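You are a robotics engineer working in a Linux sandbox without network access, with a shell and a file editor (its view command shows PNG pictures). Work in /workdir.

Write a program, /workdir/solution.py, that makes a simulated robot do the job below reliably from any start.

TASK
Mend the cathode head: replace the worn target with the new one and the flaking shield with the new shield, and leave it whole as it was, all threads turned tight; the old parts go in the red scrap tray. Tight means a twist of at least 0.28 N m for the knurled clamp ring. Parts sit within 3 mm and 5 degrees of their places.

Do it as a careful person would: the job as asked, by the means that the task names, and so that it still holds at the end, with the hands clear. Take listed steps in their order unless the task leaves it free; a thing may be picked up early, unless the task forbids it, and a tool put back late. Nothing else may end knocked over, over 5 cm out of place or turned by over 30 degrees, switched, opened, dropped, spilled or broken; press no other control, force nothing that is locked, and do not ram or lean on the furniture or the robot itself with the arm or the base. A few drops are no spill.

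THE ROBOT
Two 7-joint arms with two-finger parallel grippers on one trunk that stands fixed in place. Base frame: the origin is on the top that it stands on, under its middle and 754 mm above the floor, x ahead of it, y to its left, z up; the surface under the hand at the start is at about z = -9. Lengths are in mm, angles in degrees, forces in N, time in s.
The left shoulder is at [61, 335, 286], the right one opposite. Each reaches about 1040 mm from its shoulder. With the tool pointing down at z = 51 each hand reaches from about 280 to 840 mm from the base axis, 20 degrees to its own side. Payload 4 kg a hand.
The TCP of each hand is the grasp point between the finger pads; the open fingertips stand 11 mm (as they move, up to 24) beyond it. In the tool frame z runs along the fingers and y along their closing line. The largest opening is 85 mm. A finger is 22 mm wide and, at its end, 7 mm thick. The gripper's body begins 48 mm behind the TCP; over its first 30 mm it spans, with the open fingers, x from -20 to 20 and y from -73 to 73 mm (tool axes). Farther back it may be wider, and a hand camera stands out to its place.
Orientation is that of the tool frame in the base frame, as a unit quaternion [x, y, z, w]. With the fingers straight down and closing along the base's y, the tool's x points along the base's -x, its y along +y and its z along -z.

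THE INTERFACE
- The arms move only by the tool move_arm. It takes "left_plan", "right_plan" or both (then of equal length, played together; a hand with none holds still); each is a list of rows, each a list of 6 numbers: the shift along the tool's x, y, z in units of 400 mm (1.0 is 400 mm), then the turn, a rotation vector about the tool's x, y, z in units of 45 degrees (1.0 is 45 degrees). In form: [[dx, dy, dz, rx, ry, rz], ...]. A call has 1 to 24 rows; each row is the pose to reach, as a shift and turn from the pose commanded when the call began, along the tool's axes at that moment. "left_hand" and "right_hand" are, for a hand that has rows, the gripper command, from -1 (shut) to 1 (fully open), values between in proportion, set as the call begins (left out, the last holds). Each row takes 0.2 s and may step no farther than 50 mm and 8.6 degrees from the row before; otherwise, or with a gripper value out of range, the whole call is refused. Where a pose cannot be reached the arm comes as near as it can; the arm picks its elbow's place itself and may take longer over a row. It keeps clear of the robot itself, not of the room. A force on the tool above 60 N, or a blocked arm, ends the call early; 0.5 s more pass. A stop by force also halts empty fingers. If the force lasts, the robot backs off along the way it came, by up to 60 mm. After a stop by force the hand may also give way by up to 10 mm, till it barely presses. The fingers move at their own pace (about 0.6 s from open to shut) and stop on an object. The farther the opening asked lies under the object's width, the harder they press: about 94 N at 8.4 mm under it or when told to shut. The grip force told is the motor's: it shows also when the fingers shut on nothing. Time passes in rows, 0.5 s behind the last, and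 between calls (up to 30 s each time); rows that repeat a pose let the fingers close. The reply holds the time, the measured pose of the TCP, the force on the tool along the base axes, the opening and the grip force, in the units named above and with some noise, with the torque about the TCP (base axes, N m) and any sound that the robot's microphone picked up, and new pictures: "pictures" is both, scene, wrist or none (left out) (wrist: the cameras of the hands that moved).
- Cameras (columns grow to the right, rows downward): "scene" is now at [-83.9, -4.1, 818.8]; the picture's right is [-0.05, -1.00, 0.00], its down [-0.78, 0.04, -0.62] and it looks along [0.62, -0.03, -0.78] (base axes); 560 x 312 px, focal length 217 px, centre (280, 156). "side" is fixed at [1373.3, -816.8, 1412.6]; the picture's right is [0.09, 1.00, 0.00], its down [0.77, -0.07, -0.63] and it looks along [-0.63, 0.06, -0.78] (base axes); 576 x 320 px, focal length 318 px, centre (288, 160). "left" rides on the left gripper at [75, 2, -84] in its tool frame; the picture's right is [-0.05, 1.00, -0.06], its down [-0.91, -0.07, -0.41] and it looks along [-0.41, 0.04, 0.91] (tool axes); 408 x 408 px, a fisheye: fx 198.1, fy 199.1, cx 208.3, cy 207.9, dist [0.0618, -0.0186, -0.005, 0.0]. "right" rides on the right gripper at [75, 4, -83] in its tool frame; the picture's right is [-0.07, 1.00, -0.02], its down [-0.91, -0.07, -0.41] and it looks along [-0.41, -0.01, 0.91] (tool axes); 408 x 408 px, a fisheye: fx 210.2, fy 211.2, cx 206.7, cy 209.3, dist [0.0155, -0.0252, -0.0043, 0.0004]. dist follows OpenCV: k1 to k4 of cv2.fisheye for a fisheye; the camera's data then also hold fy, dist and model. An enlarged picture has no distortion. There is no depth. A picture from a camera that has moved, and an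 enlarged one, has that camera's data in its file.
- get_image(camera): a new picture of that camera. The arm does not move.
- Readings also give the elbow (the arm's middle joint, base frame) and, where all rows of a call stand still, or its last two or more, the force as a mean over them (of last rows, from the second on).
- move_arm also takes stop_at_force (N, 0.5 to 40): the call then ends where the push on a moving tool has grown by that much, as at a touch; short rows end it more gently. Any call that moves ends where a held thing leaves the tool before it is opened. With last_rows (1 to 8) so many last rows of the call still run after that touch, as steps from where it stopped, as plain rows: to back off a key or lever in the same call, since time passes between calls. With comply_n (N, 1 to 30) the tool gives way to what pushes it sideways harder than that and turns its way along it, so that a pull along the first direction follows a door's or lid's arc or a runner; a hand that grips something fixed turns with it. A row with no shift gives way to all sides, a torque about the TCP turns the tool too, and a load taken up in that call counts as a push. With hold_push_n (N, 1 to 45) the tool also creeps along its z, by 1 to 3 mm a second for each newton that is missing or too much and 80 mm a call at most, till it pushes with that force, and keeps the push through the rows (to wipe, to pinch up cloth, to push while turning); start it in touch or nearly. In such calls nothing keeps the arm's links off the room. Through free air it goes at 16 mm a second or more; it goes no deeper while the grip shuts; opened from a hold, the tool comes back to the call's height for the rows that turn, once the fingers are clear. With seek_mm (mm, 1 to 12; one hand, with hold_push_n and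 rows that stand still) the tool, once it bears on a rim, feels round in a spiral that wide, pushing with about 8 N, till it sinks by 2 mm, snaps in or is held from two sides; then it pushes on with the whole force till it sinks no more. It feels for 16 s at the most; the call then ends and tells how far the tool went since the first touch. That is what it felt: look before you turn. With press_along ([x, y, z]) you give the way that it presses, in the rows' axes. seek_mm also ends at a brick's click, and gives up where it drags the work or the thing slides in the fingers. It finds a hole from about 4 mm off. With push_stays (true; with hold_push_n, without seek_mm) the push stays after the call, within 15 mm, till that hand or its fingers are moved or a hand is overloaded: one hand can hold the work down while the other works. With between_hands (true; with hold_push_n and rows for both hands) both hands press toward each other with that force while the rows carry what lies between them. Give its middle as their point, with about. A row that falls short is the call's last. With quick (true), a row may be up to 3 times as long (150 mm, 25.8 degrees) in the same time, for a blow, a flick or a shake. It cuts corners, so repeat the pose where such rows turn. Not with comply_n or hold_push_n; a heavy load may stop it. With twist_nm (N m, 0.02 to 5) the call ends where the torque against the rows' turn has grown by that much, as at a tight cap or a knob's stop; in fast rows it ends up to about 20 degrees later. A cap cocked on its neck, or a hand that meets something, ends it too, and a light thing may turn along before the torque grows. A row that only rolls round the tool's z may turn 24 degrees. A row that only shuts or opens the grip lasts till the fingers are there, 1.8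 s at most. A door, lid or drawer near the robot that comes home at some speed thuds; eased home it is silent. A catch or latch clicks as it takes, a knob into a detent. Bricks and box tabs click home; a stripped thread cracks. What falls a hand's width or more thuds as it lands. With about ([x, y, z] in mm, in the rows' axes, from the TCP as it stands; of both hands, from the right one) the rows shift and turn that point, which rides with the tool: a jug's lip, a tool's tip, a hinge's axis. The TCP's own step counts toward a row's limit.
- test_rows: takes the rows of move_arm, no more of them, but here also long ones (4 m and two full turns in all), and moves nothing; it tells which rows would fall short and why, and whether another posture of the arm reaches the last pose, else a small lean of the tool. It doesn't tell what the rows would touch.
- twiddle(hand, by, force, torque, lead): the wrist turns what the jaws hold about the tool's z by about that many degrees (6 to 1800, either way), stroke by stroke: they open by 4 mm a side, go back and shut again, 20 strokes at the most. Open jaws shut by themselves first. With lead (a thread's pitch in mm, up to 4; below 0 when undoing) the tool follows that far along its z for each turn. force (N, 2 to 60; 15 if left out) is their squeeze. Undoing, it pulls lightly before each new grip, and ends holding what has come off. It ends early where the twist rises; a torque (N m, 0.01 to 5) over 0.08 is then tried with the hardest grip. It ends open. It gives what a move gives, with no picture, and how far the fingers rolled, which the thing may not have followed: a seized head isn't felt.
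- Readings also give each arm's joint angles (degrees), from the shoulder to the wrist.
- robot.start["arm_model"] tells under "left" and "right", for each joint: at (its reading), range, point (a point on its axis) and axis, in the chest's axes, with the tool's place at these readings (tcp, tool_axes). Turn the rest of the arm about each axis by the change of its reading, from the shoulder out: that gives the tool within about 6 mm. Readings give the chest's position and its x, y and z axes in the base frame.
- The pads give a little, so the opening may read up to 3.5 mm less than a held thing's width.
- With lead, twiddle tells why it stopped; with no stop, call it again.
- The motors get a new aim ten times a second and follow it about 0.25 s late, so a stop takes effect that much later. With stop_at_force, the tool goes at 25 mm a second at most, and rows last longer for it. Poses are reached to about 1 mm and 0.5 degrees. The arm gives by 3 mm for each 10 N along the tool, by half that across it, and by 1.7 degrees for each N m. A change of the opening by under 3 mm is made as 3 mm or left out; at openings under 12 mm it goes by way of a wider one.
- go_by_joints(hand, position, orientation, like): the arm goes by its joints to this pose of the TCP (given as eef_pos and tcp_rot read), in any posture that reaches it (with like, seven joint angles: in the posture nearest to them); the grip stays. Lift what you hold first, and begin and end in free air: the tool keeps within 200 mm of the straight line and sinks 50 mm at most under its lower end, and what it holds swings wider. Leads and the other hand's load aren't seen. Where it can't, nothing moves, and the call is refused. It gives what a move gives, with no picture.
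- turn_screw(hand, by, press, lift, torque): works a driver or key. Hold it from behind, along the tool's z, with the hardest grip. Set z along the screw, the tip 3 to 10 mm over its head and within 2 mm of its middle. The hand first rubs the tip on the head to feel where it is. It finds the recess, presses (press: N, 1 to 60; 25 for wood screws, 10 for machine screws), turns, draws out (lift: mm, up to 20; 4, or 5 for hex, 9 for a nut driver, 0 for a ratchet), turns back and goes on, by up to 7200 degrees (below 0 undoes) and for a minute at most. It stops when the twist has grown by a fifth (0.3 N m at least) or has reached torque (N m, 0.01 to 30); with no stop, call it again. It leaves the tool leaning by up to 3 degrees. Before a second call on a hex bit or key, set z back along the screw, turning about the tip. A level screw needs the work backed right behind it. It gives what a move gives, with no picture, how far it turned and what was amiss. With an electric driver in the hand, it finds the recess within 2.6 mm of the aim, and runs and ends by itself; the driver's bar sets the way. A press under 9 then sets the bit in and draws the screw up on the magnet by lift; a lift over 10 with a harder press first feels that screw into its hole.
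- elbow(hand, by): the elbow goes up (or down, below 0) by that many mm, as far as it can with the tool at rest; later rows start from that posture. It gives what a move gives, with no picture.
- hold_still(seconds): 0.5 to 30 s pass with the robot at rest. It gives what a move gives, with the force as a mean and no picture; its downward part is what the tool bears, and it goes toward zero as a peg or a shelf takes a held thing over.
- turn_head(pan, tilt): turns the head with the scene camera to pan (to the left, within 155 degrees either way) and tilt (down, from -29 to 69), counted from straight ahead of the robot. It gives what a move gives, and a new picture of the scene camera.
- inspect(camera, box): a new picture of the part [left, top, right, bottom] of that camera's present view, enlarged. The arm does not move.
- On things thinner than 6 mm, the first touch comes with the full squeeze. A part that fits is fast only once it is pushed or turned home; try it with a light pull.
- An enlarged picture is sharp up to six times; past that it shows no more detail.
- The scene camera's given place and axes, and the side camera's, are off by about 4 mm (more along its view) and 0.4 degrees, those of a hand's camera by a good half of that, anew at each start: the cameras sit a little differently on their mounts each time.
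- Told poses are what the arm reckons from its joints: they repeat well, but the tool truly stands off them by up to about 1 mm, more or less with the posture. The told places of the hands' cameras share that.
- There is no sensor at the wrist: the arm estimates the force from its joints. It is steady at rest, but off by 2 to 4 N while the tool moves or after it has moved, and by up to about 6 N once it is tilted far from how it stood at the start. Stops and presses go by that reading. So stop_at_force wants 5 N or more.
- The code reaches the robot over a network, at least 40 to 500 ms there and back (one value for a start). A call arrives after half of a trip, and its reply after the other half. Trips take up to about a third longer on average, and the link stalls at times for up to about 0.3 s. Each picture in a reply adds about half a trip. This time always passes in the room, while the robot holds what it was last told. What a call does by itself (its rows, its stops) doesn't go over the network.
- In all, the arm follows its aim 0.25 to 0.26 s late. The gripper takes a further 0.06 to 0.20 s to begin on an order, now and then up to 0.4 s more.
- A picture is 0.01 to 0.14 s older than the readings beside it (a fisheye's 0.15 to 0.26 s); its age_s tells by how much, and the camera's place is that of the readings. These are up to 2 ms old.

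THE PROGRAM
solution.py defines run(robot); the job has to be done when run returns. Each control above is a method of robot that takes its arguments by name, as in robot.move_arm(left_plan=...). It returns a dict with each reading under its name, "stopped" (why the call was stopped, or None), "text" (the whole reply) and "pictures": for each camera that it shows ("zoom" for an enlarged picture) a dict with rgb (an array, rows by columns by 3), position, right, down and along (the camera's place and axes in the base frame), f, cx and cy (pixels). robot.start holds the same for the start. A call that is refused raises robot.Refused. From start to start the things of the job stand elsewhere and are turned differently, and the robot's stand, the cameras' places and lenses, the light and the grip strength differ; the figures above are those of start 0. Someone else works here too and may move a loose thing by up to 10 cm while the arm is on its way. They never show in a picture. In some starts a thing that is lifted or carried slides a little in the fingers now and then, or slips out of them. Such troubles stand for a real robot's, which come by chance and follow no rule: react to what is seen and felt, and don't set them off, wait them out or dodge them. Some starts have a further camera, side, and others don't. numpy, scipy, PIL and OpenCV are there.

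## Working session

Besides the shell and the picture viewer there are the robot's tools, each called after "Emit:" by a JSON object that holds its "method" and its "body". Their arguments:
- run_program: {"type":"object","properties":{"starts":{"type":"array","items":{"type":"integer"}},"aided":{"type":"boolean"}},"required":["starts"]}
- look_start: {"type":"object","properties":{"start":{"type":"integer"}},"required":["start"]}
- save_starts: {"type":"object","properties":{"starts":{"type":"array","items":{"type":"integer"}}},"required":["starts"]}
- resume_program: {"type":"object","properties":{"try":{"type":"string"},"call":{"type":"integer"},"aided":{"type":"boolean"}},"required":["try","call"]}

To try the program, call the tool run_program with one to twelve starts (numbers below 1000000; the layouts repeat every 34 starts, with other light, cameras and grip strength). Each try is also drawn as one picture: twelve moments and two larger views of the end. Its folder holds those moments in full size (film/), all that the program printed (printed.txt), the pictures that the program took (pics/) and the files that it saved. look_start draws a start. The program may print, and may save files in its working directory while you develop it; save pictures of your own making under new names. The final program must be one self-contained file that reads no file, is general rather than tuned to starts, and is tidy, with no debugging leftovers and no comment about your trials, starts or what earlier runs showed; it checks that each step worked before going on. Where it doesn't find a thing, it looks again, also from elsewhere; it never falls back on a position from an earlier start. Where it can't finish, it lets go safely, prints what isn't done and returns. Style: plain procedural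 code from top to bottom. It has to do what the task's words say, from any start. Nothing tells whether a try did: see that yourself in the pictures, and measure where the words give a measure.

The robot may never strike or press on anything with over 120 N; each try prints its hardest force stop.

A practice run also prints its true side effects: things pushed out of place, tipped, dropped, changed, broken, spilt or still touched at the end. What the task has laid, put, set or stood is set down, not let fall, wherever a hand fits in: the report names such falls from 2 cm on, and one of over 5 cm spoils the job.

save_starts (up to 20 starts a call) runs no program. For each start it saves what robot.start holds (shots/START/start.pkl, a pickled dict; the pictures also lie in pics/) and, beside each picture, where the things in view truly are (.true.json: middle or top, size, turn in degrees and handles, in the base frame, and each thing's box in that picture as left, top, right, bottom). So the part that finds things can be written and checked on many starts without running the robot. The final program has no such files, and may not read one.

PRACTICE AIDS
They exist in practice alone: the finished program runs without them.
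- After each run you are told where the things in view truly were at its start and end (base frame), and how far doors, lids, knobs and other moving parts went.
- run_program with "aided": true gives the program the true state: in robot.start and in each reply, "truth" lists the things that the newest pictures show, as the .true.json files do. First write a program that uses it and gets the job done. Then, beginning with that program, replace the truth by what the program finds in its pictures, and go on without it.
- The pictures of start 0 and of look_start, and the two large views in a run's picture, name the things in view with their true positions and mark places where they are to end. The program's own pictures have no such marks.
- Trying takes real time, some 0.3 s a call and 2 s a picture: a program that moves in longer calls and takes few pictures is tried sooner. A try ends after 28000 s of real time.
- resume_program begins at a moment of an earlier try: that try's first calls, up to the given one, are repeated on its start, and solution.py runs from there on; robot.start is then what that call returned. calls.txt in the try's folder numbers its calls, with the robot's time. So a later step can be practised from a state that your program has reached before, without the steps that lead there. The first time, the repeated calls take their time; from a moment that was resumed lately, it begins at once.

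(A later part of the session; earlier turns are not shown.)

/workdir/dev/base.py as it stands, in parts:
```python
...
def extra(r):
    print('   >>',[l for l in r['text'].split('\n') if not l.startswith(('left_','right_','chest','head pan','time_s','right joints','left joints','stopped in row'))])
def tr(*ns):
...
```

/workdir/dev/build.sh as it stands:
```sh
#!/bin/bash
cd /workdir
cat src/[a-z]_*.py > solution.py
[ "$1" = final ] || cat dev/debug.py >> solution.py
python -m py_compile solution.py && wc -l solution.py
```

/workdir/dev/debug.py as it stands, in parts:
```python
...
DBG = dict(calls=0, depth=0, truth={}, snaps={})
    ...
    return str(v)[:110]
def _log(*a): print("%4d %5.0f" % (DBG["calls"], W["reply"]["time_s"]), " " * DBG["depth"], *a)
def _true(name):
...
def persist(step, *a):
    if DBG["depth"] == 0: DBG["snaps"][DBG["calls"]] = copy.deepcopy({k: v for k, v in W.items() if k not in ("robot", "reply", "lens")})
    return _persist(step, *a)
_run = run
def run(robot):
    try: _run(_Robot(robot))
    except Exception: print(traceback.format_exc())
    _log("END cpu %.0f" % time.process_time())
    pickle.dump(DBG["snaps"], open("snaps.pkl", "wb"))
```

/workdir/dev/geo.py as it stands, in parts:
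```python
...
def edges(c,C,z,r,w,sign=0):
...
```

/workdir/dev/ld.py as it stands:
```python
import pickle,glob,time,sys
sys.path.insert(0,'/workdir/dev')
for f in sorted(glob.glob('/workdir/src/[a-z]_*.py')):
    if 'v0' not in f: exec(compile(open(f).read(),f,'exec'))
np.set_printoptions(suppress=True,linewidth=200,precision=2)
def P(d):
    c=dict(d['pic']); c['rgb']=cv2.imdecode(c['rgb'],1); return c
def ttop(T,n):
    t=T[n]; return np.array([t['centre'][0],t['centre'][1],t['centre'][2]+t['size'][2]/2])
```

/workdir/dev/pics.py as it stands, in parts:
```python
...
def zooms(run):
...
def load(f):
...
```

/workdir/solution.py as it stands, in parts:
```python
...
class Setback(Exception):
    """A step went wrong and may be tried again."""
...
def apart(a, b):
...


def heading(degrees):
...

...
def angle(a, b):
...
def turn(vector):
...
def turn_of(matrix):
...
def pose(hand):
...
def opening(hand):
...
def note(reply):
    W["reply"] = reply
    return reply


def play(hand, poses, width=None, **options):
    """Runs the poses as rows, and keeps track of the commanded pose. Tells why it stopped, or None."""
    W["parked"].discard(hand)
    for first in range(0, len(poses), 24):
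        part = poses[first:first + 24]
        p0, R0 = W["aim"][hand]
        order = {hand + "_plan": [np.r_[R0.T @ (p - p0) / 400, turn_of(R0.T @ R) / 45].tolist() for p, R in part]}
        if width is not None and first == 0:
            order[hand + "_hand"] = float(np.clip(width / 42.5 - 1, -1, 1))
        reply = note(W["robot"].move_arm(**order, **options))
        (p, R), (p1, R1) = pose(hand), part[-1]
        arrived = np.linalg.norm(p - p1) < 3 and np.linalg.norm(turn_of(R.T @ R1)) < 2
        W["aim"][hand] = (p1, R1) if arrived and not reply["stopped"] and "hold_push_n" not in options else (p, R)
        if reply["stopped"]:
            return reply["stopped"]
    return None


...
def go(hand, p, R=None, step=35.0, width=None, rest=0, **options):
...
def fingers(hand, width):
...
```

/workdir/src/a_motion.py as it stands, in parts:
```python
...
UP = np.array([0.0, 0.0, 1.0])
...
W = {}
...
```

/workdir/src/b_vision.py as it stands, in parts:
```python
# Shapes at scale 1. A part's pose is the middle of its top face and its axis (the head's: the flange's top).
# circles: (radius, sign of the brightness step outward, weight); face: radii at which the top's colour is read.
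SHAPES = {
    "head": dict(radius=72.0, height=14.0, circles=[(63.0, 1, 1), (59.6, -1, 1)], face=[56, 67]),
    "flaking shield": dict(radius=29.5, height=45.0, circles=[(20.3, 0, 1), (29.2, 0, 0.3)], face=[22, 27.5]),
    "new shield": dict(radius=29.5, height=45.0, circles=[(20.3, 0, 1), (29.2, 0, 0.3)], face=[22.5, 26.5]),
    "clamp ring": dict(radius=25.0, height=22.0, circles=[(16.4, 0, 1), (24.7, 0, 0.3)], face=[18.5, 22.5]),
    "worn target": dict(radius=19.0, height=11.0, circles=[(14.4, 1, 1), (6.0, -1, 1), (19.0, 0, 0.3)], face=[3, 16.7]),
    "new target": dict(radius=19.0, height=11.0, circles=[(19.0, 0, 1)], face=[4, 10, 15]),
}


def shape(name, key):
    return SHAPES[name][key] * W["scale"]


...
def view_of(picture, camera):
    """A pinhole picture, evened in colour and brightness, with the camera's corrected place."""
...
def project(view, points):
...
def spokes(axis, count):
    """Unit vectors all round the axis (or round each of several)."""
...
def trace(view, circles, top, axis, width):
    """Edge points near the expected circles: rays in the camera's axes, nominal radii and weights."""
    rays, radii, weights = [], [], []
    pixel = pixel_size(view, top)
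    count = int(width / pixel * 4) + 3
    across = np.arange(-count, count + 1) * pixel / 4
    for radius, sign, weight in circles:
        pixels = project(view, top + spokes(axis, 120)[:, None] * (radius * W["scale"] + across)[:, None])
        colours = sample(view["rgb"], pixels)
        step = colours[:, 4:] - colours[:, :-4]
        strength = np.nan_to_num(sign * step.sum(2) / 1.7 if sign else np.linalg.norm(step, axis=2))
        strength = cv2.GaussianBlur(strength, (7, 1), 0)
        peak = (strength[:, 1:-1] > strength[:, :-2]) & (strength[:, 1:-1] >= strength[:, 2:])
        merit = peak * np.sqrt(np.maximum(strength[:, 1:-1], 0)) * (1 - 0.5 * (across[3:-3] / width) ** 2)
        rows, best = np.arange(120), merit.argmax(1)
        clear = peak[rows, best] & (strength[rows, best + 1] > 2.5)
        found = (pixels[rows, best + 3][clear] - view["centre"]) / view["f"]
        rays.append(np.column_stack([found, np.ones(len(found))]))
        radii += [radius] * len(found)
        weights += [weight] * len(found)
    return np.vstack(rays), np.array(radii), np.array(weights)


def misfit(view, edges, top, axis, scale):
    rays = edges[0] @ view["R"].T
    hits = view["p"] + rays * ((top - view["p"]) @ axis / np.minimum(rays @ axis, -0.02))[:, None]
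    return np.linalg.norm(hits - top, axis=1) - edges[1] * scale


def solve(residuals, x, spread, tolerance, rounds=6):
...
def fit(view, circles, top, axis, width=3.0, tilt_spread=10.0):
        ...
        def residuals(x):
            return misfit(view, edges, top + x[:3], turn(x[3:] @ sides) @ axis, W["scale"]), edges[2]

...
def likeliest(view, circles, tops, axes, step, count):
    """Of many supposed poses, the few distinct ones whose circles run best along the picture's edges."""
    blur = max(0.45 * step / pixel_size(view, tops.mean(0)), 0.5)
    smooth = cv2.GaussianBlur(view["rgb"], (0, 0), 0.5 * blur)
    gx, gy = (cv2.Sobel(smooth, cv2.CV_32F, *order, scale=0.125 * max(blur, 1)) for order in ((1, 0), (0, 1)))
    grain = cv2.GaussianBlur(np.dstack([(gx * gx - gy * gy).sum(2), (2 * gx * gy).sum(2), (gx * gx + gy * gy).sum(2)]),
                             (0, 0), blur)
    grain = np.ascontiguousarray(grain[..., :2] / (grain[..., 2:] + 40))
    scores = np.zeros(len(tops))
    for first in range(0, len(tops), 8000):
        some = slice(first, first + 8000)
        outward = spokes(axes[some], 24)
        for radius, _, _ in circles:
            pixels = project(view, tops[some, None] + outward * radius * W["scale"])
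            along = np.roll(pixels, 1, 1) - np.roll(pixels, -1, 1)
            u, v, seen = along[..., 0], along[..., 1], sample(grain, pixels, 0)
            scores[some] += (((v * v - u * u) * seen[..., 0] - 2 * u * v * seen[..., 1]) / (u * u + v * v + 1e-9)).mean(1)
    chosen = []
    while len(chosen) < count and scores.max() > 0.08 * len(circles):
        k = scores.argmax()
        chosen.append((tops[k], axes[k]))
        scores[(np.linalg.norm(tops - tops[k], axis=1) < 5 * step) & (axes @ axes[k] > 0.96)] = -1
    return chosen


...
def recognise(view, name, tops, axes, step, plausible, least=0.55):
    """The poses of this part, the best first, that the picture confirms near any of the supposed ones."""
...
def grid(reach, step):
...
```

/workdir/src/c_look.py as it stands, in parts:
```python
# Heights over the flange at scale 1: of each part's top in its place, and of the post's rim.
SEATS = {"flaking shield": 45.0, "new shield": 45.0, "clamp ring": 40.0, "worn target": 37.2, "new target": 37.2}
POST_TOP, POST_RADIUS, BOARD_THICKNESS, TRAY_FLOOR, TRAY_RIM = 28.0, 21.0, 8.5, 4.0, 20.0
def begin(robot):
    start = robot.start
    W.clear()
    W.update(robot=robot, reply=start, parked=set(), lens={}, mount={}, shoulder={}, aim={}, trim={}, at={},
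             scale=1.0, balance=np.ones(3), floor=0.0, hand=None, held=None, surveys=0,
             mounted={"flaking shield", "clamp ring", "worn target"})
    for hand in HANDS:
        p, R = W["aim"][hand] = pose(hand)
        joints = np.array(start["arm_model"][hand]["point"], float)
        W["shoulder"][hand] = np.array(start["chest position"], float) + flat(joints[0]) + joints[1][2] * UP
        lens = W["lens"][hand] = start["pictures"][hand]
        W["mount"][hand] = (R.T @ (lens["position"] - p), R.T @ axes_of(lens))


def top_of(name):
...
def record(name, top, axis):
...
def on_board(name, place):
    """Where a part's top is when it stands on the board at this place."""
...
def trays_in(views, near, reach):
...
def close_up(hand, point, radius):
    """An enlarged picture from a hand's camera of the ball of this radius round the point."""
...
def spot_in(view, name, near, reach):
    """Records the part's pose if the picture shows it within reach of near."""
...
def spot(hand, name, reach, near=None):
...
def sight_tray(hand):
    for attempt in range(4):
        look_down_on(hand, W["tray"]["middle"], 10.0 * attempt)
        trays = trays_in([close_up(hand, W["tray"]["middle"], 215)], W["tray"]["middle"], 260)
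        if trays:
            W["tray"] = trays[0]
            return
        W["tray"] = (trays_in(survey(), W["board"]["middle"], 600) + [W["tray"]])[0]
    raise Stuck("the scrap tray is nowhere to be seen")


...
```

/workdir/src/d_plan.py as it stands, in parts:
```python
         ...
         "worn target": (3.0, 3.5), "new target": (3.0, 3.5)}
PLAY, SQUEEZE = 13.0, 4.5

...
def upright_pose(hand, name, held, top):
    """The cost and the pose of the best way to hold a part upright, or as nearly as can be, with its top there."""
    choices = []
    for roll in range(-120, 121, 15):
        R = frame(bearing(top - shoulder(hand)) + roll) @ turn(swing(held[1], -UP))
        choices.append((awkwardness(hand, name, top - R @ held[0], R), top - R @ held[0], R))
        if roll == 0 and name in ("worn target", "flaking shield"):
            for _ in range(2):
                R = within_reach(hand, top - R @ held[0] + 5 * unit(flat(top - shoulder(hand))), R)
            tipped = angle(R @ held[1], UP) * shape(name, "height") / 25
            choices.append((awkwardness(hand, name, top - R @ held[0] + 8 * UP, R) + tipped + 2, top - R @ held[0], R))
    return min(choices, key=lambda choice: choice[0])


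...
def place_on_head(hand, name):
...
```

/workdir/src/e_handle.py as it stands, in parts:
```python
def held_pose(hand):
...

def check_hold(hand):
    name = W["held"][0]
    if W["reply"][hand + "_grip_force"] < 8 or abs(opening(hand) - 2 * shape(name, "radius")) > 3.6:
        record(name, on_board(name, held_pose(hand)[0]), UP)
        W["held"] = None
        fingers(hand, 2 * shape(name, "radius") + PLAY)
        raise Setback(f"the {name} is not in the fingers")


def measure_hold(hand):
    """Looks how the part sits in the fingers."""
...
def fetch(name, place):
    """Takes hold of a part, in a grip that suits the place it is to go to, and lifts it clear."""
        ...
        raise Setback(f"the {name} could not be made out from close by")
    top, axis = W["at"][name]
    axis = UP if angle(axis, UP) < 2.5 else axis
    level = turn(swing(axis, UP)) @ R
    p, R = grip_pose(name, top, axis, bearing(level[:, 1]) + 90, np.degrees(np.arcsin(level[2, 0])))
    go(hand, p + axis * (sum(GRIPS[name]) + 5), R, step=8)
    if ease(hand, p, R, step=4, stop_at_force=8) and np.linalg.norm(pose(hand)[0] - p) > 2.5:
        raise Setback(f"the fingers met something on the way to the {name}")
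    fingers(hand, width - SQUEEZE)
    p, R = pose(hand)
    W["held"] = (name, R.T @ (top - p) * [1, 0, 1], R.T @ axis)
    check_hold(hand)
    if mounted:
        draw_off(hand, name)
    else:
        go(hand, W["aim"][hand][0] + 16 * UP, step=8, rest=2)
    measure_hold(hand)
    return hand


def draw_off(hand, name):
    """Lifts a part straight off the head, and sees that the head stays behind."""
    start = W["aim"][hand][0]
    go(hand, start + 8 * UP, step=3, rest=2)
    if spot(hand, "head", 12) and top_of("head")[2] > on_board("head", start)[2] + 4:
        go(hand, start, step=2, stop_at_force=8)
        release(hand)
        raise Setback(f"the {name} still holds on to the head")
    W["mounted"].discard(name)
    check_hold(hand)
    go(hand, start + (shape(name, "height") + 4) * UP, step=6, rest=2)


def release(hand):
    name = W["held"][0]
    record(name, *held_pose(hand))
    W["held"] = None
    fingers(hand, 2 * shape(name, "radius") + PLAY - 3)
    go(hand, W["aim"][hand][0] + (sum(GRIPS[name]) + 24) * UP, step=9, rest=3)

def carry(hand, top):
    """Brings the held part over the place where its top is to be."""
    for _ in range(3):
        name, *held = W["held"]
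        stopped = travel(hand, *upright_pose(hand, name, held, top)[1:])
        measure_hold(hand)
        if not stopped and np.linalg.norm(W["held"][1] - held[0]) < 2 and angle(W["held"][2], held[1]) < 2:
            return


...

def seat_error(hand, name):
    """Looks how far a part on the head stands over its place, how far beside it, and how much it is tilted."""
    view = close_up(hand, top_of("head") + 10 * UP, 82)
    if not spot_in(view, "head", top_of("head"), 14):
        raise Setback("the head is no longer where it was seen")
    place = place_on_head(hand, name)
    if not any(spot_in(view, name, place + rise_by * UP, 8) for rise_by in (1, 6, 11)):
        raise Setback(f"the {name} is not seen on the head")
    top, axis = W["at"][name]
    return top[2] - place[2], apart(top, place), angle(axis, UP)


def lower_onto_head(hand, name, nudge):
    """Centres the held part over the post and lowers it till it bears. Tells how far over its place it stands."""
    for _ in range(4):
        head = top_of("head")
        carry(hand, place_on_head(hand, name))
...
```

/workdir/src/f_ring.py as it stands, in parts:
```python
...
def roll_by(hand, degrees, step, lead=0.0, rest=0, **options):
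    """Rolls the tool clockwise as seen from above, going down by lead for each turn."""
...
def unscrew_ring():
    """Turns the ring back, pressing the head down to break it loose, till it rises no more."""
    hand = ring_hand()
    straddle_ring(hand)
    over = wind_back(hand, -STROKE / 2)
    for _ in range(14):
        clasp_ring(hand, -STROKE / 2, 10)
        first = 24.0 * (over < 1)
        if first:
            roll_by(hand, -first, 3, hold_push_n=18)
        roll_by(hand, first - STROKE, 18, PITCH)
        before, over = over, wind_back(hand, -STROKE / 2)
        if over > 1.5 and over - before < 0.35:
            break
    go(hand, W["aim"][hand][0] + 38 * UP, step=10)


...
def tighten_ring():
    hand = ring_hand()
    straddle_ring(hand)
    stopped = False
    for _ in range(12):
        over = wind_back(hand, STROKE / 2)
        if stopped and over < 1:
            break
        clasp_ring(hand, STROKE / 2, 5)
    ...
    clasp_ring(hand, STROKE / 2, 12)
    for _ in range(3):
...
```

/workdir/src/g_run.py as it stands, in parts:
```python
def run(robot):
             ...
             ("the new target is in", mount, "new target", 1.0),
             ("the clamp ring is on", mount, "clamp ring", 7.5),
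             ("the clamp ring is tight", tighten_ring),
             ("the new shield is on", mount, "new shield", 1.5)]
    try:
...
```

```bash
cd /workdir && cut -c1-190 runs/014_start4/printed.txt | sed -n '76,400p' | grep -v "spot_in view head\|plan_grip\|right_han\|> sight\|stop_at_f': '8" | sed 's/stopped in row/row/; s/(right hand)//; s/spot_in view//; s/  */ /g' | awk '$1>=94 && $1<=150 || $1>=215'| cut -c1-175
```

```text
 98 200 measure_hold right -> True (clamp ring,[-0.14 -0.16 7.33],[ 0. 0. -1.]) q [0.65] w 47.2
 98 200 > set_down right [400.64 -34.67 24.87]
 100 204 measure_hold right -> True (clamp ring,[-0.15 0.09 7.36],[ 0. 0. -1.]) q [0.65] w 47.2
 101 204 move {'stop_at_f': '6'} [401.2, -35.1, 35.0] R(az41,lean0.2) F [-0.3, 0.2, 0.5] T -0.09 w 47.2 g 44.7 row 8 : the force on the tool changed by as much 
 101 207 > release right
 103 210 > scrap worn target
 106 215 sight_tray right -> None {[ 348.19 -396.69 0. ],[80.58 61.74],111.04}
 106 215 > fetch worn target place_in_tray
 110 223 worn target [ 368.01 -178.73 52.23] 16 -> True [ 369.07 -178.4 52.95] tilt 0.1 q [0.99] TRUE [368.0, -178.0] [42.0, 53.0] tilt 0 yaw -80.0
 117 231 measure_hold right -> True (worn target,[-0.52 0.43 16.32],[ 0. 0. -1.]) q [0.95] w 36.0
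 117 231 > set_down right [ 312.19 -366.69 18.46]
 119 236 measure_hold right -> True (worn target,[-0.18 0.51 16.4 ],[ 0. -0. -1.]) q [0.96] w 36.0
 120 236 move {'stop_at_f': '6'} [312.7, -366.9, 35.2] R(az-23,lean0.3) F [-0.8, -0.6, 1.1] T 0.11 w 36.0 g 35.5 row 10 : the force on the tool changed by as mu
 120 239 > release right
 125 246 sight_tray right -> None {[ 348.14 -396.33 0. ],[80.76 61.83],111.04}
 126 246 worn target [ 312.43 -367.32 18.8 ] 50 -> True [ 312.9 -366.68 19.21] tilt 0.0 q [1.0] TRUE [312.0, -366.0] [9.0, 19.0] tilt 0 yaw -129.0
 126 246 > mount new target 1.00
 126 246 > fetch new target place_on_head
 128 250 new target [256.5 -22.22 18.3 ] 40 -> True [262.07 -22.04 15.82] tilt 0.1 q [1.0] TRUE [262.0, -22.0] [5.0, 15.0] tilt 0 yaw -180.0
 130 255 new target [262.07 -22.04 15.82] 16 -> True [262.86 -21.76 14.91] tilt 0.2 q [1.0] TRUE [262.0, -22.0] [5.0, 15.0] tilt 0 yaw -180.0
Trying again: the new target is not in the fingers
 134 260 > mount new target 1.00
 134 260 > fetch new target place_on_head
 137 265 new target [262.77 -21.7 14.46] 40 -> False TRUE [245.0, -83.0] [5.0, 15.0] tilt 0 yaw -179.0
 138 265 new target [262.77 -21.7 14.46] 150 -> True [245.4 -82.5 17.6] tilt 1.1 q [1.0] TRUE [245.0, -83.0] [5.0, 15.0] tilt 0 yaw -179.0
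 140 270 new target [245.4 -82.5 17.6] 16 -> True [246.04 -82.49 14.89] tilt 0.2 q [1.0] TRUE [245.0, -83.0] [5.0, 15.0] tilt 0 yaw -179.0
 145 275 measure_hold right -> True (new target,[ 0.31 0.31 18.02],[ 0.01 0. -1. ]) q [0.85] w 36.0
 147 280 measure_hold right -> True (new target,[ 0.27 0.6 17.91],[ 0.01 -0. -1. ]) q [0.84] w 36.0
 215 406 move {'hold_push': '10', 'twist_nm': '0.35'} [368.3, -176.3, 64.8] R(az52,lean0.0) F [-1.4, 1.5, 0.0] T -0.38 w 46.8 g 44.0 row 12 : the torque grew by 
 218 415 clamp ring [ 366.98 -177.74 56.48] 8 -> True [ 364.93 -177.1 58.06] tilt 0.4 q [0.76] TRUE [367.0, -178.0] [35.0, 56.0] tilt 0 yaw -171.0
 218 415 seat_error right clamp ring -> (2.58,2.14,0.41) 
 221 417 move {'hold_push': '10', 'twist_nm': '0.35'} [365.7, -176.3, 64.8] R(az148,lean0.2) F [-1.1, -0.5, 0.6] T -0.51 w 47.2 g 44.6 row 5 : the torque grew by
 224 422 clamp ring [ 367.53 -177.48 56.26] 8 -> True [ 365.15 -176.76 58.11] tilt 0.1 q [0.72] TRUE [368.0, -178.0] [35.0, 56.0] tilt 0 yaw 179.0
 224 422 seat_error right clamp ring -> (2.85,2.49,0.09) 
 227 424 move {'hold_push': '10', 'twist_nm': '0.35'} [366.0, -176.1, 64.9] R(az151,lean0.3) F [-0.4, 1.8, 0.2] T -0.09 w 47.2 g 53.2 row 5 : the torque grew by 
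 230 428 clamp ring [ 367.89 -176.81 56.27] 8 -> True [ 365.58 -176.09 58.03] tilt 0.1 q [0.72] TRUE [368.0, -178.0] [35.0, 56.0] tilt 0 yaw 172.0
 230 428 seat_error right clamp ring -> (2.76,2.42,0.13) 
 233 431 move {'hold_push': '10', 'twist_nm': '0.35'} [365.6, -175.7, 64.9] R(az154,lean0.2) F [0.1, 0.9, 0.1] T -0.54 w 47.2 g 44.3 row 5 : the torque grew by t
 236 435 clamp ring [ 368.09 -176.59 56.3 ] 8 -> True [ 365.81 -175.91 58.02] tilt 0.3 q [0.75] TRUE [368.0, -178.0] [35.0, 56.0] tilt 0 yaw 168.0
 236 435 seat_error right clamp ring -> (2.73,2.38,0.25) 
 239 437 move {'hold_push': '10', 'twist_nm': '0.35'} [365.8, -175.6, 64.4] R(az155,lean0.2) F [-0.4, 1.3, 1.1] T -0.43 w 46.8 g 45.1 row 5 : the torque grew by 
 242 442 clamp ring [ 367.89 -176.39 56.35] 8 -> True [ 365.71 -175.74 57.98] tilt 0.3 q [0.75] TRUE [368.0, -177.0] [35.0, 56.0] tilt 0 yaw 164.0
 242 442 seat_error right clamp ring -> (2.63,2.28,0.29) 
 245 444 move {'hold_push': '10', 'twist_nm': '0.35'} [365.4, -174.8, 64.3] R(az150,lean0.4) F [0.3, 0.2, -0.2] T -0.47 w 46.8 g 43.4 row 5 : the torque grew by 
 248 448 clamp ring [ 367.9 -176.32 56.29] 8 -> True [ 365.47 -175.52 58.15] tilt 0.2 q [0.72] TRUE [368.0, -177.0] [35.0, 56.0] tilt 0 yaw 160.0
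 248 448 seat_error right clamp ring -> (2.86,2.57,0.18) 
 251 451 move {'hold_push': '10', 'twist_nm': '0.35'} [365.8, -173.9, 64.9] R(az154,lean0.0) F [1.0, 4.1, 0.4] T -0.24 w 47.2 g 53.3 row 5 : the torque grew by t
 254 455 move {'hold_push': '20', 'twist_nm': '0.65'} [366.0, -173.7, 64.9] R(az149,lean0.2) F [1.7, 0.3, 0.2] T -0.16 w 47.2 g 89.6 row 16 : the torque grew by 
 255 460 move {'hold_push': '20', 'twist_nm': '0.65'} [366.0, -173.7, 64.9] R(az149,lean0.2) F [1.6, -0.3, 1.2] T -0.18 w 47.2 g 89.2 row 6 : the torque grew by 
 256 462 move {'hold_push': '20', 'twist_nm': '0.65'} [366.0, -173.7, 64.9] R(az149,lean0.2) F [1.7, -0.9, 0.7] T -0.19 w 47.2 g 89.3 row 6 : the torque grew by 
 259 468 clamp ring [ 369.24 -175.63 56.4 ] 8 -> True [ 371.09 -174.42 58.14] tilt 0.3 q [0.74] TRUE [368.0, -176.0] [35.0, 56.0] tilt 0 yaw 150.0
 259 468 seat_error right clamp ring -> (2.74,2.22,0.27) 
 260 469 > mount new shield 1.50
 260 469 > fetch new shield place_on_head
 262 473 new shield [176.7 -15.03 45.25] 40 -> True [180.99 -14.63 47.22] tilt 13.3 q [0.82] TRUE [186.0, -14.0] [-4.0, 52.0] tilt 13 yaw 179.0
 264 478 new shield [180.99 -14.63 47.22] 16 -> True [180.6 -14.4 45.19] tilt 12.6 q [0.58] TRUE [186.0, -14.0] [-4.0, 52.0] tilt 13 yaw 179.0
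 269 484 measure_hold right -> True (new shield,[-0.24 0.27 -2.57],[-0.01 -0. -1. ]) q [0.57] w 55.6
 271 490 measure_hold right -> False (new shield,[-0.24 0.27 -2.57],[-0.01 -0. -1. ]) q [] w 55.6
 275 493 move {'stop_at_f': '6'} [369.0, -175.3, 62.2] R(az26,lean0.3) F [0.2, 0.6, 0.5] T -0.15 w 55.6 g 35.5 
 276 498 move {'stop_at_f': '6'} [369.4, -175.0, 58.1] R(az26,lean0.5) F [0.4, 0.8, -2.4] T 0.06 w 55.6 g 35.6 row 5 : the force on the tool changed by as much 
 276 500 lower_onto_head right new shield [0. 0. 0.] -> 0.88 
 276 500 > release right
 279 503 new shield [ 368.72 -175.41 60.92] 8 -> True [ 369.16 -175.23 60.79] tilt 0.2 q [0.62] TRUE [368.0, -176.0] [18.0, 61.0] tilt 0 yaw 122.0
 279 503 seat_error right new shield -> (0.88,0.47,0.19) 
 281 509 END cpu 28
```

```bash
cd /workdir && python dev/pics.py 014_4 57 91 98 218 264 271 279 41
```

```text
(no output)
```

View /workdir/dev/m.png

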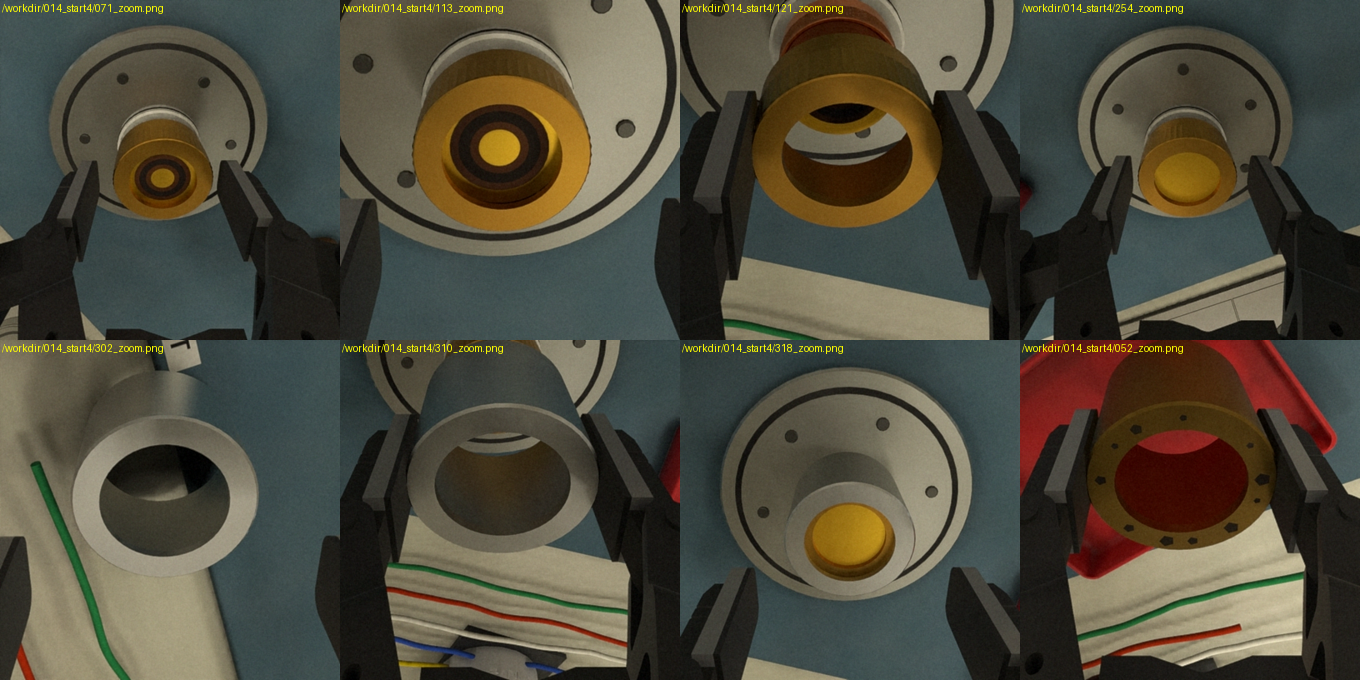

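```bash
cd /workdir && cat > dev/t3.py <<'E'
exec(open('dev/ld.py').read())
from pics import zooms,load
import re
def setup(run):
    S=pickle.load(open(run+'/snaps.pkl','rb')); W.update(S[max(S)]); return zooms(run), open(run+'/printed.txt').read().split('\n')
def vec(s): return np.array([float(x) for x in s.split()])
if __name__=='__main__':
  for run in sys.argv[1:]:
    Z,L=setup(run); h=W['hand']; print(run,W['scale'])
    for i,l in enumerate(L):
        m=re.match(r'\s*(\d+).*spot_in view (clamp ring|new shield|new target) .* 8 -> True \[(.*?)\].*TRUE \[.*?\] \[(.*?)\]',l)
        if not m: continue
        j=i-1
        while 'view head' not in L[j]: j-=1
        H=vec(re.findall(r'True \[(.*?)\]',L[j])[0]); n=m[2]
        v=view_of(load(Z[int(m[1])]),h); H,ax,q=fit(v,SHAPES['head']['circles'],H,UP,1.5,0.3)
        top=vec(m[3]); out=[]
        for c in SHAPES[n]['circles']:
            t,a,q=fit(v,[(c[0],0,1)],top,ax,1.0,0.01)
            # slide along the ray till on the head's axis
            d=t-v['p']; Pj=np.eye(3)-np.outer(ax,ax); k=((H-v['p'])@Pj@d)/(d@Pj@d); t2=v['p']+k*d
            out.append('r %.2f h %.2f side %.2f q %.2f'%(c[0]*k,(t2-H)@ax/W['scale'],np.linalg.norm(Pj@(t2-H)),q))
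        print(m[1],n,'true h %.1f'%((float(m[4].split(',')[1])-H[2])/W['scale']),' | '.join(out))
E
python dev/t3.py runs/014_start4 runs/014_start5
```

```text
runs/014_start4 0.9456260172546551
52 clamp ring true h 40.9 r 17.03 h 40.36 side 0.01 q 0.79 | r 25.11 h 39.88 side 0.04 q 0.92
57 clamp ring true h 41.1 r 16.94 h 40.51 side 0.01 q 0.82 | r 25.14 h 39.92 side 0.00 q 0.90
63 clamp ring true h 42.0 r 16.93 h 41.25 side 0.00 q 0.88 | r 25.13 h 40.67 side 0.03 q 0.88
69 clamp ring true h 42.7 r 16.93 h 41.95 side 0.01 q 0.86 | r 25.17 h 41.44 side 0.01 q 0.92
75 clamp ring true h 43.2 r 16.91 h 42.69 side 0.06 q 0.92 | r 25.15 h 42.17 side 0.07 q 0.91
81 clamp ring true h 44.2 r 17.00 h 42.93 side 0.02 q 0.93 | r 25.29 h 42.42 side 0.04 q 0.92
87 clamp ring true h 43.9 r 16.92 h 43.19 side 0.31 q 0.94 | r 25.19 h 42.65 side 0.27 q 0.93
154 new target true h 37.6 r 19.10 h 36.54 side 0.37 q 0.98
174 clamp ring true h 44.0 r 16.94 h 43.44 side 0.00 q 0.95 | r 24.99 h 43.17 side 0.02 q 0.80
177 clamp ring true h 44.0 r 16.94 h 43.41 side 0.07 q 0.98 | r 25.02 h 43.16 side 0.10 q 0.78
182 clamp ring true h 43.9 r 16.99 h 43.38 side 0.02 q 0.93 | r 25.17 h 42.93 side 0.01 q 0.92
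188 clamp ring true h 42.9 r 16.97 h 42.65 side 0.01 q 1.00 | r 25.15 h 42.24 side 0.02 q 0.92
194 clamp ring true h 43.0 r 16.94 h 42.64 side 0.02 q 1.00 | r 25.07 h 42.25 side 0.01 q 0.90
200 clamp ring true h 41.9 r 16.95 h 41.86 side 0.05 q 0.98 | r 25.09 h 41.45 side 0.00 q 0.89
206 clamp ring true h 41.9 r 16.95 h 41.12 side 0.02 q 0.97 | r 25.11 h 40.70 side 0.03 q 0.88
212 clamp ring true h 40.6 r 16.96 h 40.39 side 0.01 q 0.98 | r 25.12 h 39.97 side 0.03 q 0.91
218 clamp ring true h 40.6 r 16.94 h 40.09 side 0.00 q 0.96 | r 25.10 h 39.60 side 0.04 q 0.91
224 clamp ring true h 40.8 r 16.93 h 40.11 side 0.01 q 0.94 | r 25.07 h 39.68 side 0.04 q 0.86
230 clamp ring true h 40.8 r 16.93 h 40.11 side 0.02 q 0.96 | r 25.11 h 39.66 side 0.02 q 0.90
236 clamp ring true h 40.7 r 16.96 h 40.06 side 0.01 q 0.97 | r 25.13 h 39.60 side 0.03 q 0.91
242 clamp ring true h 40.7 r 16.92 h 40.12 side 0.00 q 0.98 | r 25.08 h 39.70 side 0.04 q 0.92
248 clamp ring true h 40.8 r 16.95 h 40.09 side 0.08 q 0.98 | r 25.10 h 39.68 side 0.01 q 0.90
259 clamp ring true h 40.6 r 16.92 h 40.13 side 0.02 q 0.94 | r 25.07 h 39.65 side 0.03 q 0.78
279 new shield true h 46.1 r 20.40 h 45.16 side 0.06 q 1.00 | r 29.50 h 44.10 side 0.13 q 0.82
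runs/014_start5 1.018281710303239
52 clamp ring true h 40.6 r 16.59 h 41.47 side 0.06 q 0.66 | r 25.12 h 40.28 side 0.07 q 0.88
57 clamp ring true h 40.8 r 16.94 h 40.82 side 0.02 q 0.84 | r 25.11 h 40.33 side 0.02 q 0.89
63 clamp ring true h 42.0 r 16.93 h 41.60 side 0.01 q 0.89 | r 25.09 h 41.16 side 0.01 q 0.88
69 clamp ring true h 42.9 r 16.93 h 42.28 side 0.01 q 0.88 | r 25.11 h 41.89 side 0.01 q 0.88
75 clamp ring true h 43.7 r 16.93 h 43.02 side 0.03 q 0.93 | r 25.12 h 42.61 side 0.02 q 0.91
81 clamp ring true h 43.6 r 16.95 h 43.20 side 0.36 q 0.93 | r 25.13 h 42.77 side 0.39 q 0.88
87 clamp ring true h 43.9 r 16.90 h 43.47 side 0.23 q 0.93 | r 25.06 h 43.04 side 0.26 q 0.93
146 new target true h 36.7 r 19.19 h 36.17 side 0.06 q 0.98
172 clamp ring true h 43.7 r 16.96 h 43.31 side 0.03 q 0.98 | r 25.11 h 42.81 side 0.09 q 0.77
```

```bash
cd /workdir && sed -n 2,26p runs/015_start0/printed.txt | cut -c1-120 | grep -v "^left\|chest"; grep -n "heard\|lower_onto\|Trying" runs/014_start5/printed.txt | cut -c1-60,150-300 | head; grep "lower_onto" runs/014_start4/printed.txt; grep -h "hold_push" runs/014_start[45]/printed.txt | cut -c1-190 | head -8
```

```text
time_s: 87.2
right_eef_pos: [708.3, -76.3, 50.8]
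right_tcp_rot: [0.949, 0.179, 0.256, -0.048]
right_wrist_force: [-2.5, 1.9, 1.7]
right_mean force: [-2.62, 1.95, 1.29]
right_torque: [-0.46, -0.12, 0.2]
right_gripper_width: 57.6
right_grip_force: 88.6
right_joint angles: [17.2, 51.6, -7.0, 86.0, 22.0, 13.3, -18.9]
right_elbow: [376.1, -238.0, 548.2]
right joints allow a turn about the tool's z of: [230.0, -230.0]
head pan, tilt: [-8.0, 55.9]
up t 88.8 p [708.4 -76.3  50.8] lean 30.2 F [-4.4, 2.5, -2.0] T [-0.43, -0.18, 0.19] w 57.6 
up t 90.5 p [708.4 -76.3  50.8] lean 30.2 F [-4.4, 3.2, -6.7] T [-0.43, -0.22, 0.19] w 57.6 
22:  36    95      move {} [664.4, 120.5, 60.8] R(az-19,lean
119: 143   318   lower_onto_head left new target [0. 0. 0.] 
141: 163   353   lower_onto_head left clamp ring [0. 0. 0.] 
145: 169   363   lower_onto_head left clamp ring [0. 0. 0.] 
151:Trying again: the clamp ring does not sit in its place
179:Trying again: the clamp ring could not be made out from 
209:Trying again: the clamp ring could not be made out from 
239:Trying again: the clamp ring could not be made out from 
269:Trying again: the clamp ring could not be made out from 
300:Trying again: the clamp ring could not be made out from 
 151   284   lower_onto_head right new target [0. 0. 0.] -> -0.08 
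 171   314   lower_onto_head right clamp ring [0. 0. 0.] -> 6.14 
 276   500   lower_onto_head right new shield [0. 0. 0.] -> 0.88 
 185   329     move {'hold_push': '10', 'twist_nm': '0.35'} [367.4, -181.1, 65.8] R(az-106,lean0.3) F [0.3, -10.9, 9.5] T -0.26 w 46.8 g 45.0 
 191   346     move {'hold_push': '10', 'twist_nm': '0.35'} [366.1, -176.0, 65.7] R(az122,lean0.3) F [0.1, 0.2, 0.2] T -0.21 w 47.2 g 53.1 stopped in row 7 (right hand): the torque grew by t
 197   354     move {'hold_push': '10', 'twist_nm': '0.35'} [367.1, -180.8, 66.0] R(az-106,lean0.3) F [4.3, -7.6, 8.7] T -0.27 w 46.8 g 44.9 
 203   371     move {'hold_push': '10', 'twist_nm': '0.35'} [367.0, -180.5, 65.3] R(az-106,lean0.6) F [2.2, -5.0, 11.0] T -0.16 w 47.2 g 45.0 
 209   388     move {'hold_push': '10', 'twist_nm': '0.35'} [366.7, -180.2, 65.1] R(az-106,lean0.5) F [3.0, -8.1, 9.8] T -0.24 w 46.8 g 53.2 
 215   406     move {'hold_push': '10', 'twist_nm': '0.35'} [368.3, -176.3, 64.8] R(az52,lean0.0) F [-1.4, 1.5, 0.0] T -0.38 w 46.8 g 44.0 stopped in row 12 (right hand): the torque grew by 
 221   417     move {'hold_push': '10', 'twist_nm': '0.35'} [365.7, -176.3, 64.8] R(az148,lean0.2) F [-1.1, -0.5, 0.6] T -0.51 w 47.2 g 44.6 stopped in row 5 (right hand): the torque grew by
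 227   424     move {'hold_push': '10', 'twist_nm': '0.35'} [366.0, -176.1, 64.9] R(az151,lean0.3) F [-0.4, 1.8, 0.2] T -0.09 w 47.2 g 53.2 stopped in row 5 (right hand): the torque grew by 
```

```bash
cd /workdir && cat > dev/ed.py <<'E'
def rep(f,a,b,n=1):
    f='/workdir/'+f if '/' in f else __import__('glob').glob('/workdir/src/%s_*.py'%f)[0]
    s=open(f).read()
    assert s.count(a)>=1 and (n==0 or s.count(a)==n),(f,s.count(a),a[:70])
    open(f,'w').write(s.replace(a,b))
def fn(f,name,b):
    import re
    f=__import__('glob').glob('/workdir/src/%s_*.py'%f)[0]
    s=open(f).read()
    m=re.search(r'^def %s\(.*?(?=^\S|\Z)'%name,s,re.S|re.M); assert m,name
    open(f,'w').write(s[:m.start()]+(b.strip('\n')+'\n\n\n' if b else '')+s[m.end():])
E
python - <<'E'
exec(open('dev/ed.py').read())
s=open('src/b_vision.py').read()
i=s.index('def shape(')
s='''# Shapes at scale 1. A part's pose is the middle of its top face and its axis (the head's: the flange's top).
# circles: (radius, depth under the top, sign of the brightness step outward, weight); face: radii of the top's colour.
SHIELD = dict(radius=29.5, height=45.0, circles=[(20.4, 0, 0, 1), (29.5, 1.05, 0, 0.4)], face=[22.3, 27])
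SHAPES = {
    "head": dict(radius=72.0, height=14.0, circles=[(63.0, 0, 1, 1), (59.6, 0, -1, 1)], face=[56, 67]),
    "flaking shield": SHIELD,
    "new shield": SHIELD,
    "clamp ring": dict(radius=25.0, height=22.0, circles=[(16.94, 0, 0, 1), (25.1, 0.45, 0, 0.6)], face=[19, 23]),
    "worn target": dict(radius=19.0, height=11.0, circles=[(14.5, 0, 1, 1), (6.05, 0, -1, 1), (19.05, 0, 0, 0.4)],
                        face=[3, 16.7]),
    "new target": dict(radius=19.0, height=11.0, circles=[(19.05, 0, 0, 1)], face=[4, 10, 15]),
}


'''+s[i:]
open('src/b_vision.py','w').write(s)
rep('b','''    """Edge points near the expected circles: rays in the camera's axes, nominal radii and weights."""
    rays, radii, weights = [], [], []
''','''    """Edge points near the expected circles: their rays in the camera's axes, and the circle of each."""
    rays, owners = [], []
''')
rep('b','''    for radius, sign, weight in circles:
        pixels = project(view, top + spokes(axis, 120)[:, None] * (radius * W["scale"] + across)[:, None])
''','''    for circle in circles:
        radius, depth, sign = circle[0] * W["scale"], circle[1] * W["scale"], circle[2]
        pixels = project(view, top - depth * axis + spokes(axis, 120)[:, None] * (radius + across)[:, None])
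''')
rep('b','''        radii += [radius] * len(found)
        weights += [weight] * len(found)
    return np.vstack(rays), np.array(radii), np.array(weights)
''','''        owners += [circle] * len(found)
    return np.vstack(rays), np.array(owners).reshape(-1, 4)
''')
fn('b','misfit','''
def misfit(view, edges, top, axis, scale):
    rays, middles = edges[0] @ view["R"].T, top - edges[1][:, 1:2] * scale * axis
    hits = view["p"] + rays * ((middles - view["p"]) @ axis / np.minimum(rays @ axis, -0.02))[:, None]
    return np.linalg.norm(hits - middles, axis=1) - edges[1][:, 0] * scale
''')
rep('b','''W["scale"]), edges[2]''','''W["scale"]), edges[1][:, 3]''')
rep('b','for radius, _, _ in circles:','for radius, *_ in circles:')
rep('c','"flaking shield": 45.0, "new shield": 45.0, "clamp ring": 40.0, "worn target": 37.2, "new target": 37.2','"flaking shield": 45.1, "new shield": 45.1, "clamp ring": 40.1, "worn target": 37.0, "new target": 37.0')
rep('c','''    trays = trays_in([close_up''','''    trays = trays_in([close_up''',0)
rep('a','''    W["reply"] = reply
''','''    W["reply"] = reply
    W["heard"] += str(reply.get("heard", ""))
''')
rep('c','surveys=0,','surveys=0, heard="",')
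fn('e','check_hold','''
def check_hold(hand):
    name = W["held"][0]
    if W["reply"][hand + "_grip_force"] < 8 or abs(opening(hand) - 2 * shape(name, "radius")) > 3.6:
        record(name, on_board(name, held_pose(hand)[0]), UP)
        record("head", *W["at"]["head"])
        W["held"] = None
        fingers(hand, 2 * shape(name, "radius") + PLAY)
        raise Setback(f"the {name} is not in the fingers")
''')
fn('e','draw_off','''
def draw_off(hand, name):
    """Lifts a part off the head, rocking it under a light pull if it clings, and sees that the head stays behind."""
    (start, R), low = W["aim"][hand], pose(hand)[0][2]
    rocks = [(0, 0)] + [(0, 2.5), (0, -2.5), (2.5, 0), (-2.5, 0), (0, 5), (0, -5), (5, 0), (-5, 0)] * ("shield" in name)
    for x, y in rocks:
        W["aim"][hand] = pose(hand) if W["reply"]["stopped"] else W["aim"][hand]
        go(hand, start + 5 * UP, turn(x * np.cross(UP, R[:, 1]) + y * R[:, 1]) @ R, step=2, rest=3, lag=9)
        if pose(hand)[0][2] > low + 3.5:
            break
    caught = go(hand, start + 12 * UP, R, step=2, rest=2, stop_at_force=10)
    check_hold(hand)
    if caught or (spot(hand, "head", 12) and top_of("head")[2] > on_board("head", start)[2] + 4):
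        go(hand, start, R, step=2)
        release(hand)
        raise Setback(f"the {name} still holds on to the head")
    W["mounted"].discard(name)
    go(hand, start + (shape(name, "height") + 4) * UP, step=6, rest=2)
'''.replace('''        W["aim"][hand] = pose(hand) if W["reply"]["stopped"] else W["aim"][hand]\n''',''))
rep('a','def play(hand, poses, width=None, **options):','def play(hand, poses, width=None, lag=3.0, **options):')
rep('a','np.linalg.norm(p - p1) < 3 and np.linalg.norm(turn_of(R.T @ R1)) < 2','np.linalg.norm(p - p1) < lag and np.linalg.norm(turn_of(R.T @ R1)) < 0.7 * lag')
rep('e','fingers(hand, width - SQUEEZE)','fingers(hand, width - (7.5 if "shield" in name else 5.0))')
rep('d','PLAY, SQUEEZE = 13.0, 4.5','PLAY = 13.0')
fn('e','seat_error','''
def seat_error(hand, name):
    """Looks how far a part on the head stands over its place, how far beside it, and how much it is tilted."""
    view = close_up(hand, top_of("head") + 10 * UP, 76)
    if not spot_in(view, "head", top_of("head"), 14):
        raise Setback("the head is no longer where it was seen")
    place = place_on_head(hand, name)
    tops = np.vstack([place + grid(6, 1.5) + z * UP for z in (0, 4, 8, 12)])
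    found = recognise(view, name, tops, np.tile(UP, (len(tops), 1)), 2.0,
                      lambda top, _: apart(top, place) < 9 and -3 < top[2] - place[2] < 16)
    if not found:
        raise Setback(f"the {name} is not seen on the head")
    top, axis, _ = found[0]
    record(name, top, axis)
    return top[2] - place[2], apart(top, place), angle(axis, W["at"]["head"][1])
''')
fn('e','mount','''
def press_home(hand):
    """Pushes the held part on, harder each time, till it is heard to snap in."""
    for force in (14, 26, 40):
        if "snap" not in W["heard"]:
            go(hand, W["aim"][hand][0] - (6 + 0.3 * force) * UP, step=1.5, stop_at_force=force, lag=20)


def mount(name, proud):
    """Puts a part on the head; it has found its way in once it stands less than proud over its place."""
    hand = fetch(name, place_on_head)
    W["heard"] = ""
    for nudge in [0 * UP, 0 * UP] + [0.9 * heading(degrees) for degrees in (0, 180, 90, 270)]:
        if lower_onto_head(hand, name, nudge) < proud:
            if name == "new shield":
                press_home(hand)
            break
    release(hand)
    over, beside, tilt = seat_error(hand, name)
    if over > (5 if name == "clamp ring" else 1.2) or beside > 2 or tilt > 2.5:
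        raise Setback(f"the {name} does not sit in its place")
    W["mounted"].add(name)
''')
rep('g','"clamp ring", 7.5','"clamp ring", 6.0')
rep('g','"new shield", 1.5','"new shield", 7.0')
rep('f','over < 1:\n','over < 0.4:\n')
rep('f','for _ in range(3):\n        roll_by(hand, 12','for _ in range(2):\n        roll_by(hand, 12')
rep('f','(over < 1)','(over < 0.4)')
rep('dev/debug.py','''    if DBG["depth"] == 0: DBG["snaps"][DBG["calls"]] = copy.deepcopy({k: v for k, v in W.items() if k not in ("robot", "reply", "lens")})
''','''    if DBG["depth"] == 0 and step is not calibrate:
        DBG["n"] = DBG.get("n", 0) + 1
        if DBG["n"] < DBG.get("skip", 0): return
        DBG["snaps"][DBG["calls"]] = copy.deepcopy({k: v for k, v in W.items() if k not in ("robot", "reply", "lens")} | dict(n=DBG["n"], lens={h: {k: v for k, v in l.items() if k != "rgb"} for h, l in W["lens"].items()}))
''')
rep('dev/debug.py','''    pickle.dump(DBG["snaps"]''','''    print("\\n".join(["." * 60] * 0))
    pickle.dump(DBG["snaps"]''')
rep('dev/debug.py','''def _log(*a): print(''','''LOG = open("log.txt", "w")
_print = print
def print(*a):
    _print(*a); _print(*a, file=LOG, flush=True)
def _log(*a): _print(''')
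rep('dev/debug.py','''" " * DBG["depth"], *a)''','''" " * DBG["depth"], *a, file=LOG, flush=True)''')
rep('dev/debug.py','''    print("\\n".join(["." * 60] * 0))\n''','')
E
cat > dev/resume.py <<'E'
import sys,pickle,base64,os
run,call=sys.argv[1],int(sys.argv[2])
S=pickle.load(open(f'/workdir/runs/{run}/snaps.pkl','rb'))
if call not in S: print({k:v['n'] for k,v in S.items()}); sys.exit()
os.system('/workdir/dev/build.sh')
open('/workdir/solution.py','a').write(f'''
def begin(robot):
    import base64
    W.update(pickle.loads(base64.b64decode({base64.b64encode(pickle.dumps(S[call]))!r})), robot=robot, reply=robot.start)
    for l in W["lens"].values(): l["rgb"]=np.zeros((408,408,3))
    DBG["skip"]=W["n"]; DBG["calls"]={call}
'''+(open(sys.argv[3]).read() if len(sys.argv)>3 else ''))
E
dev/build.sh
```

```text
1124 solution.py
```

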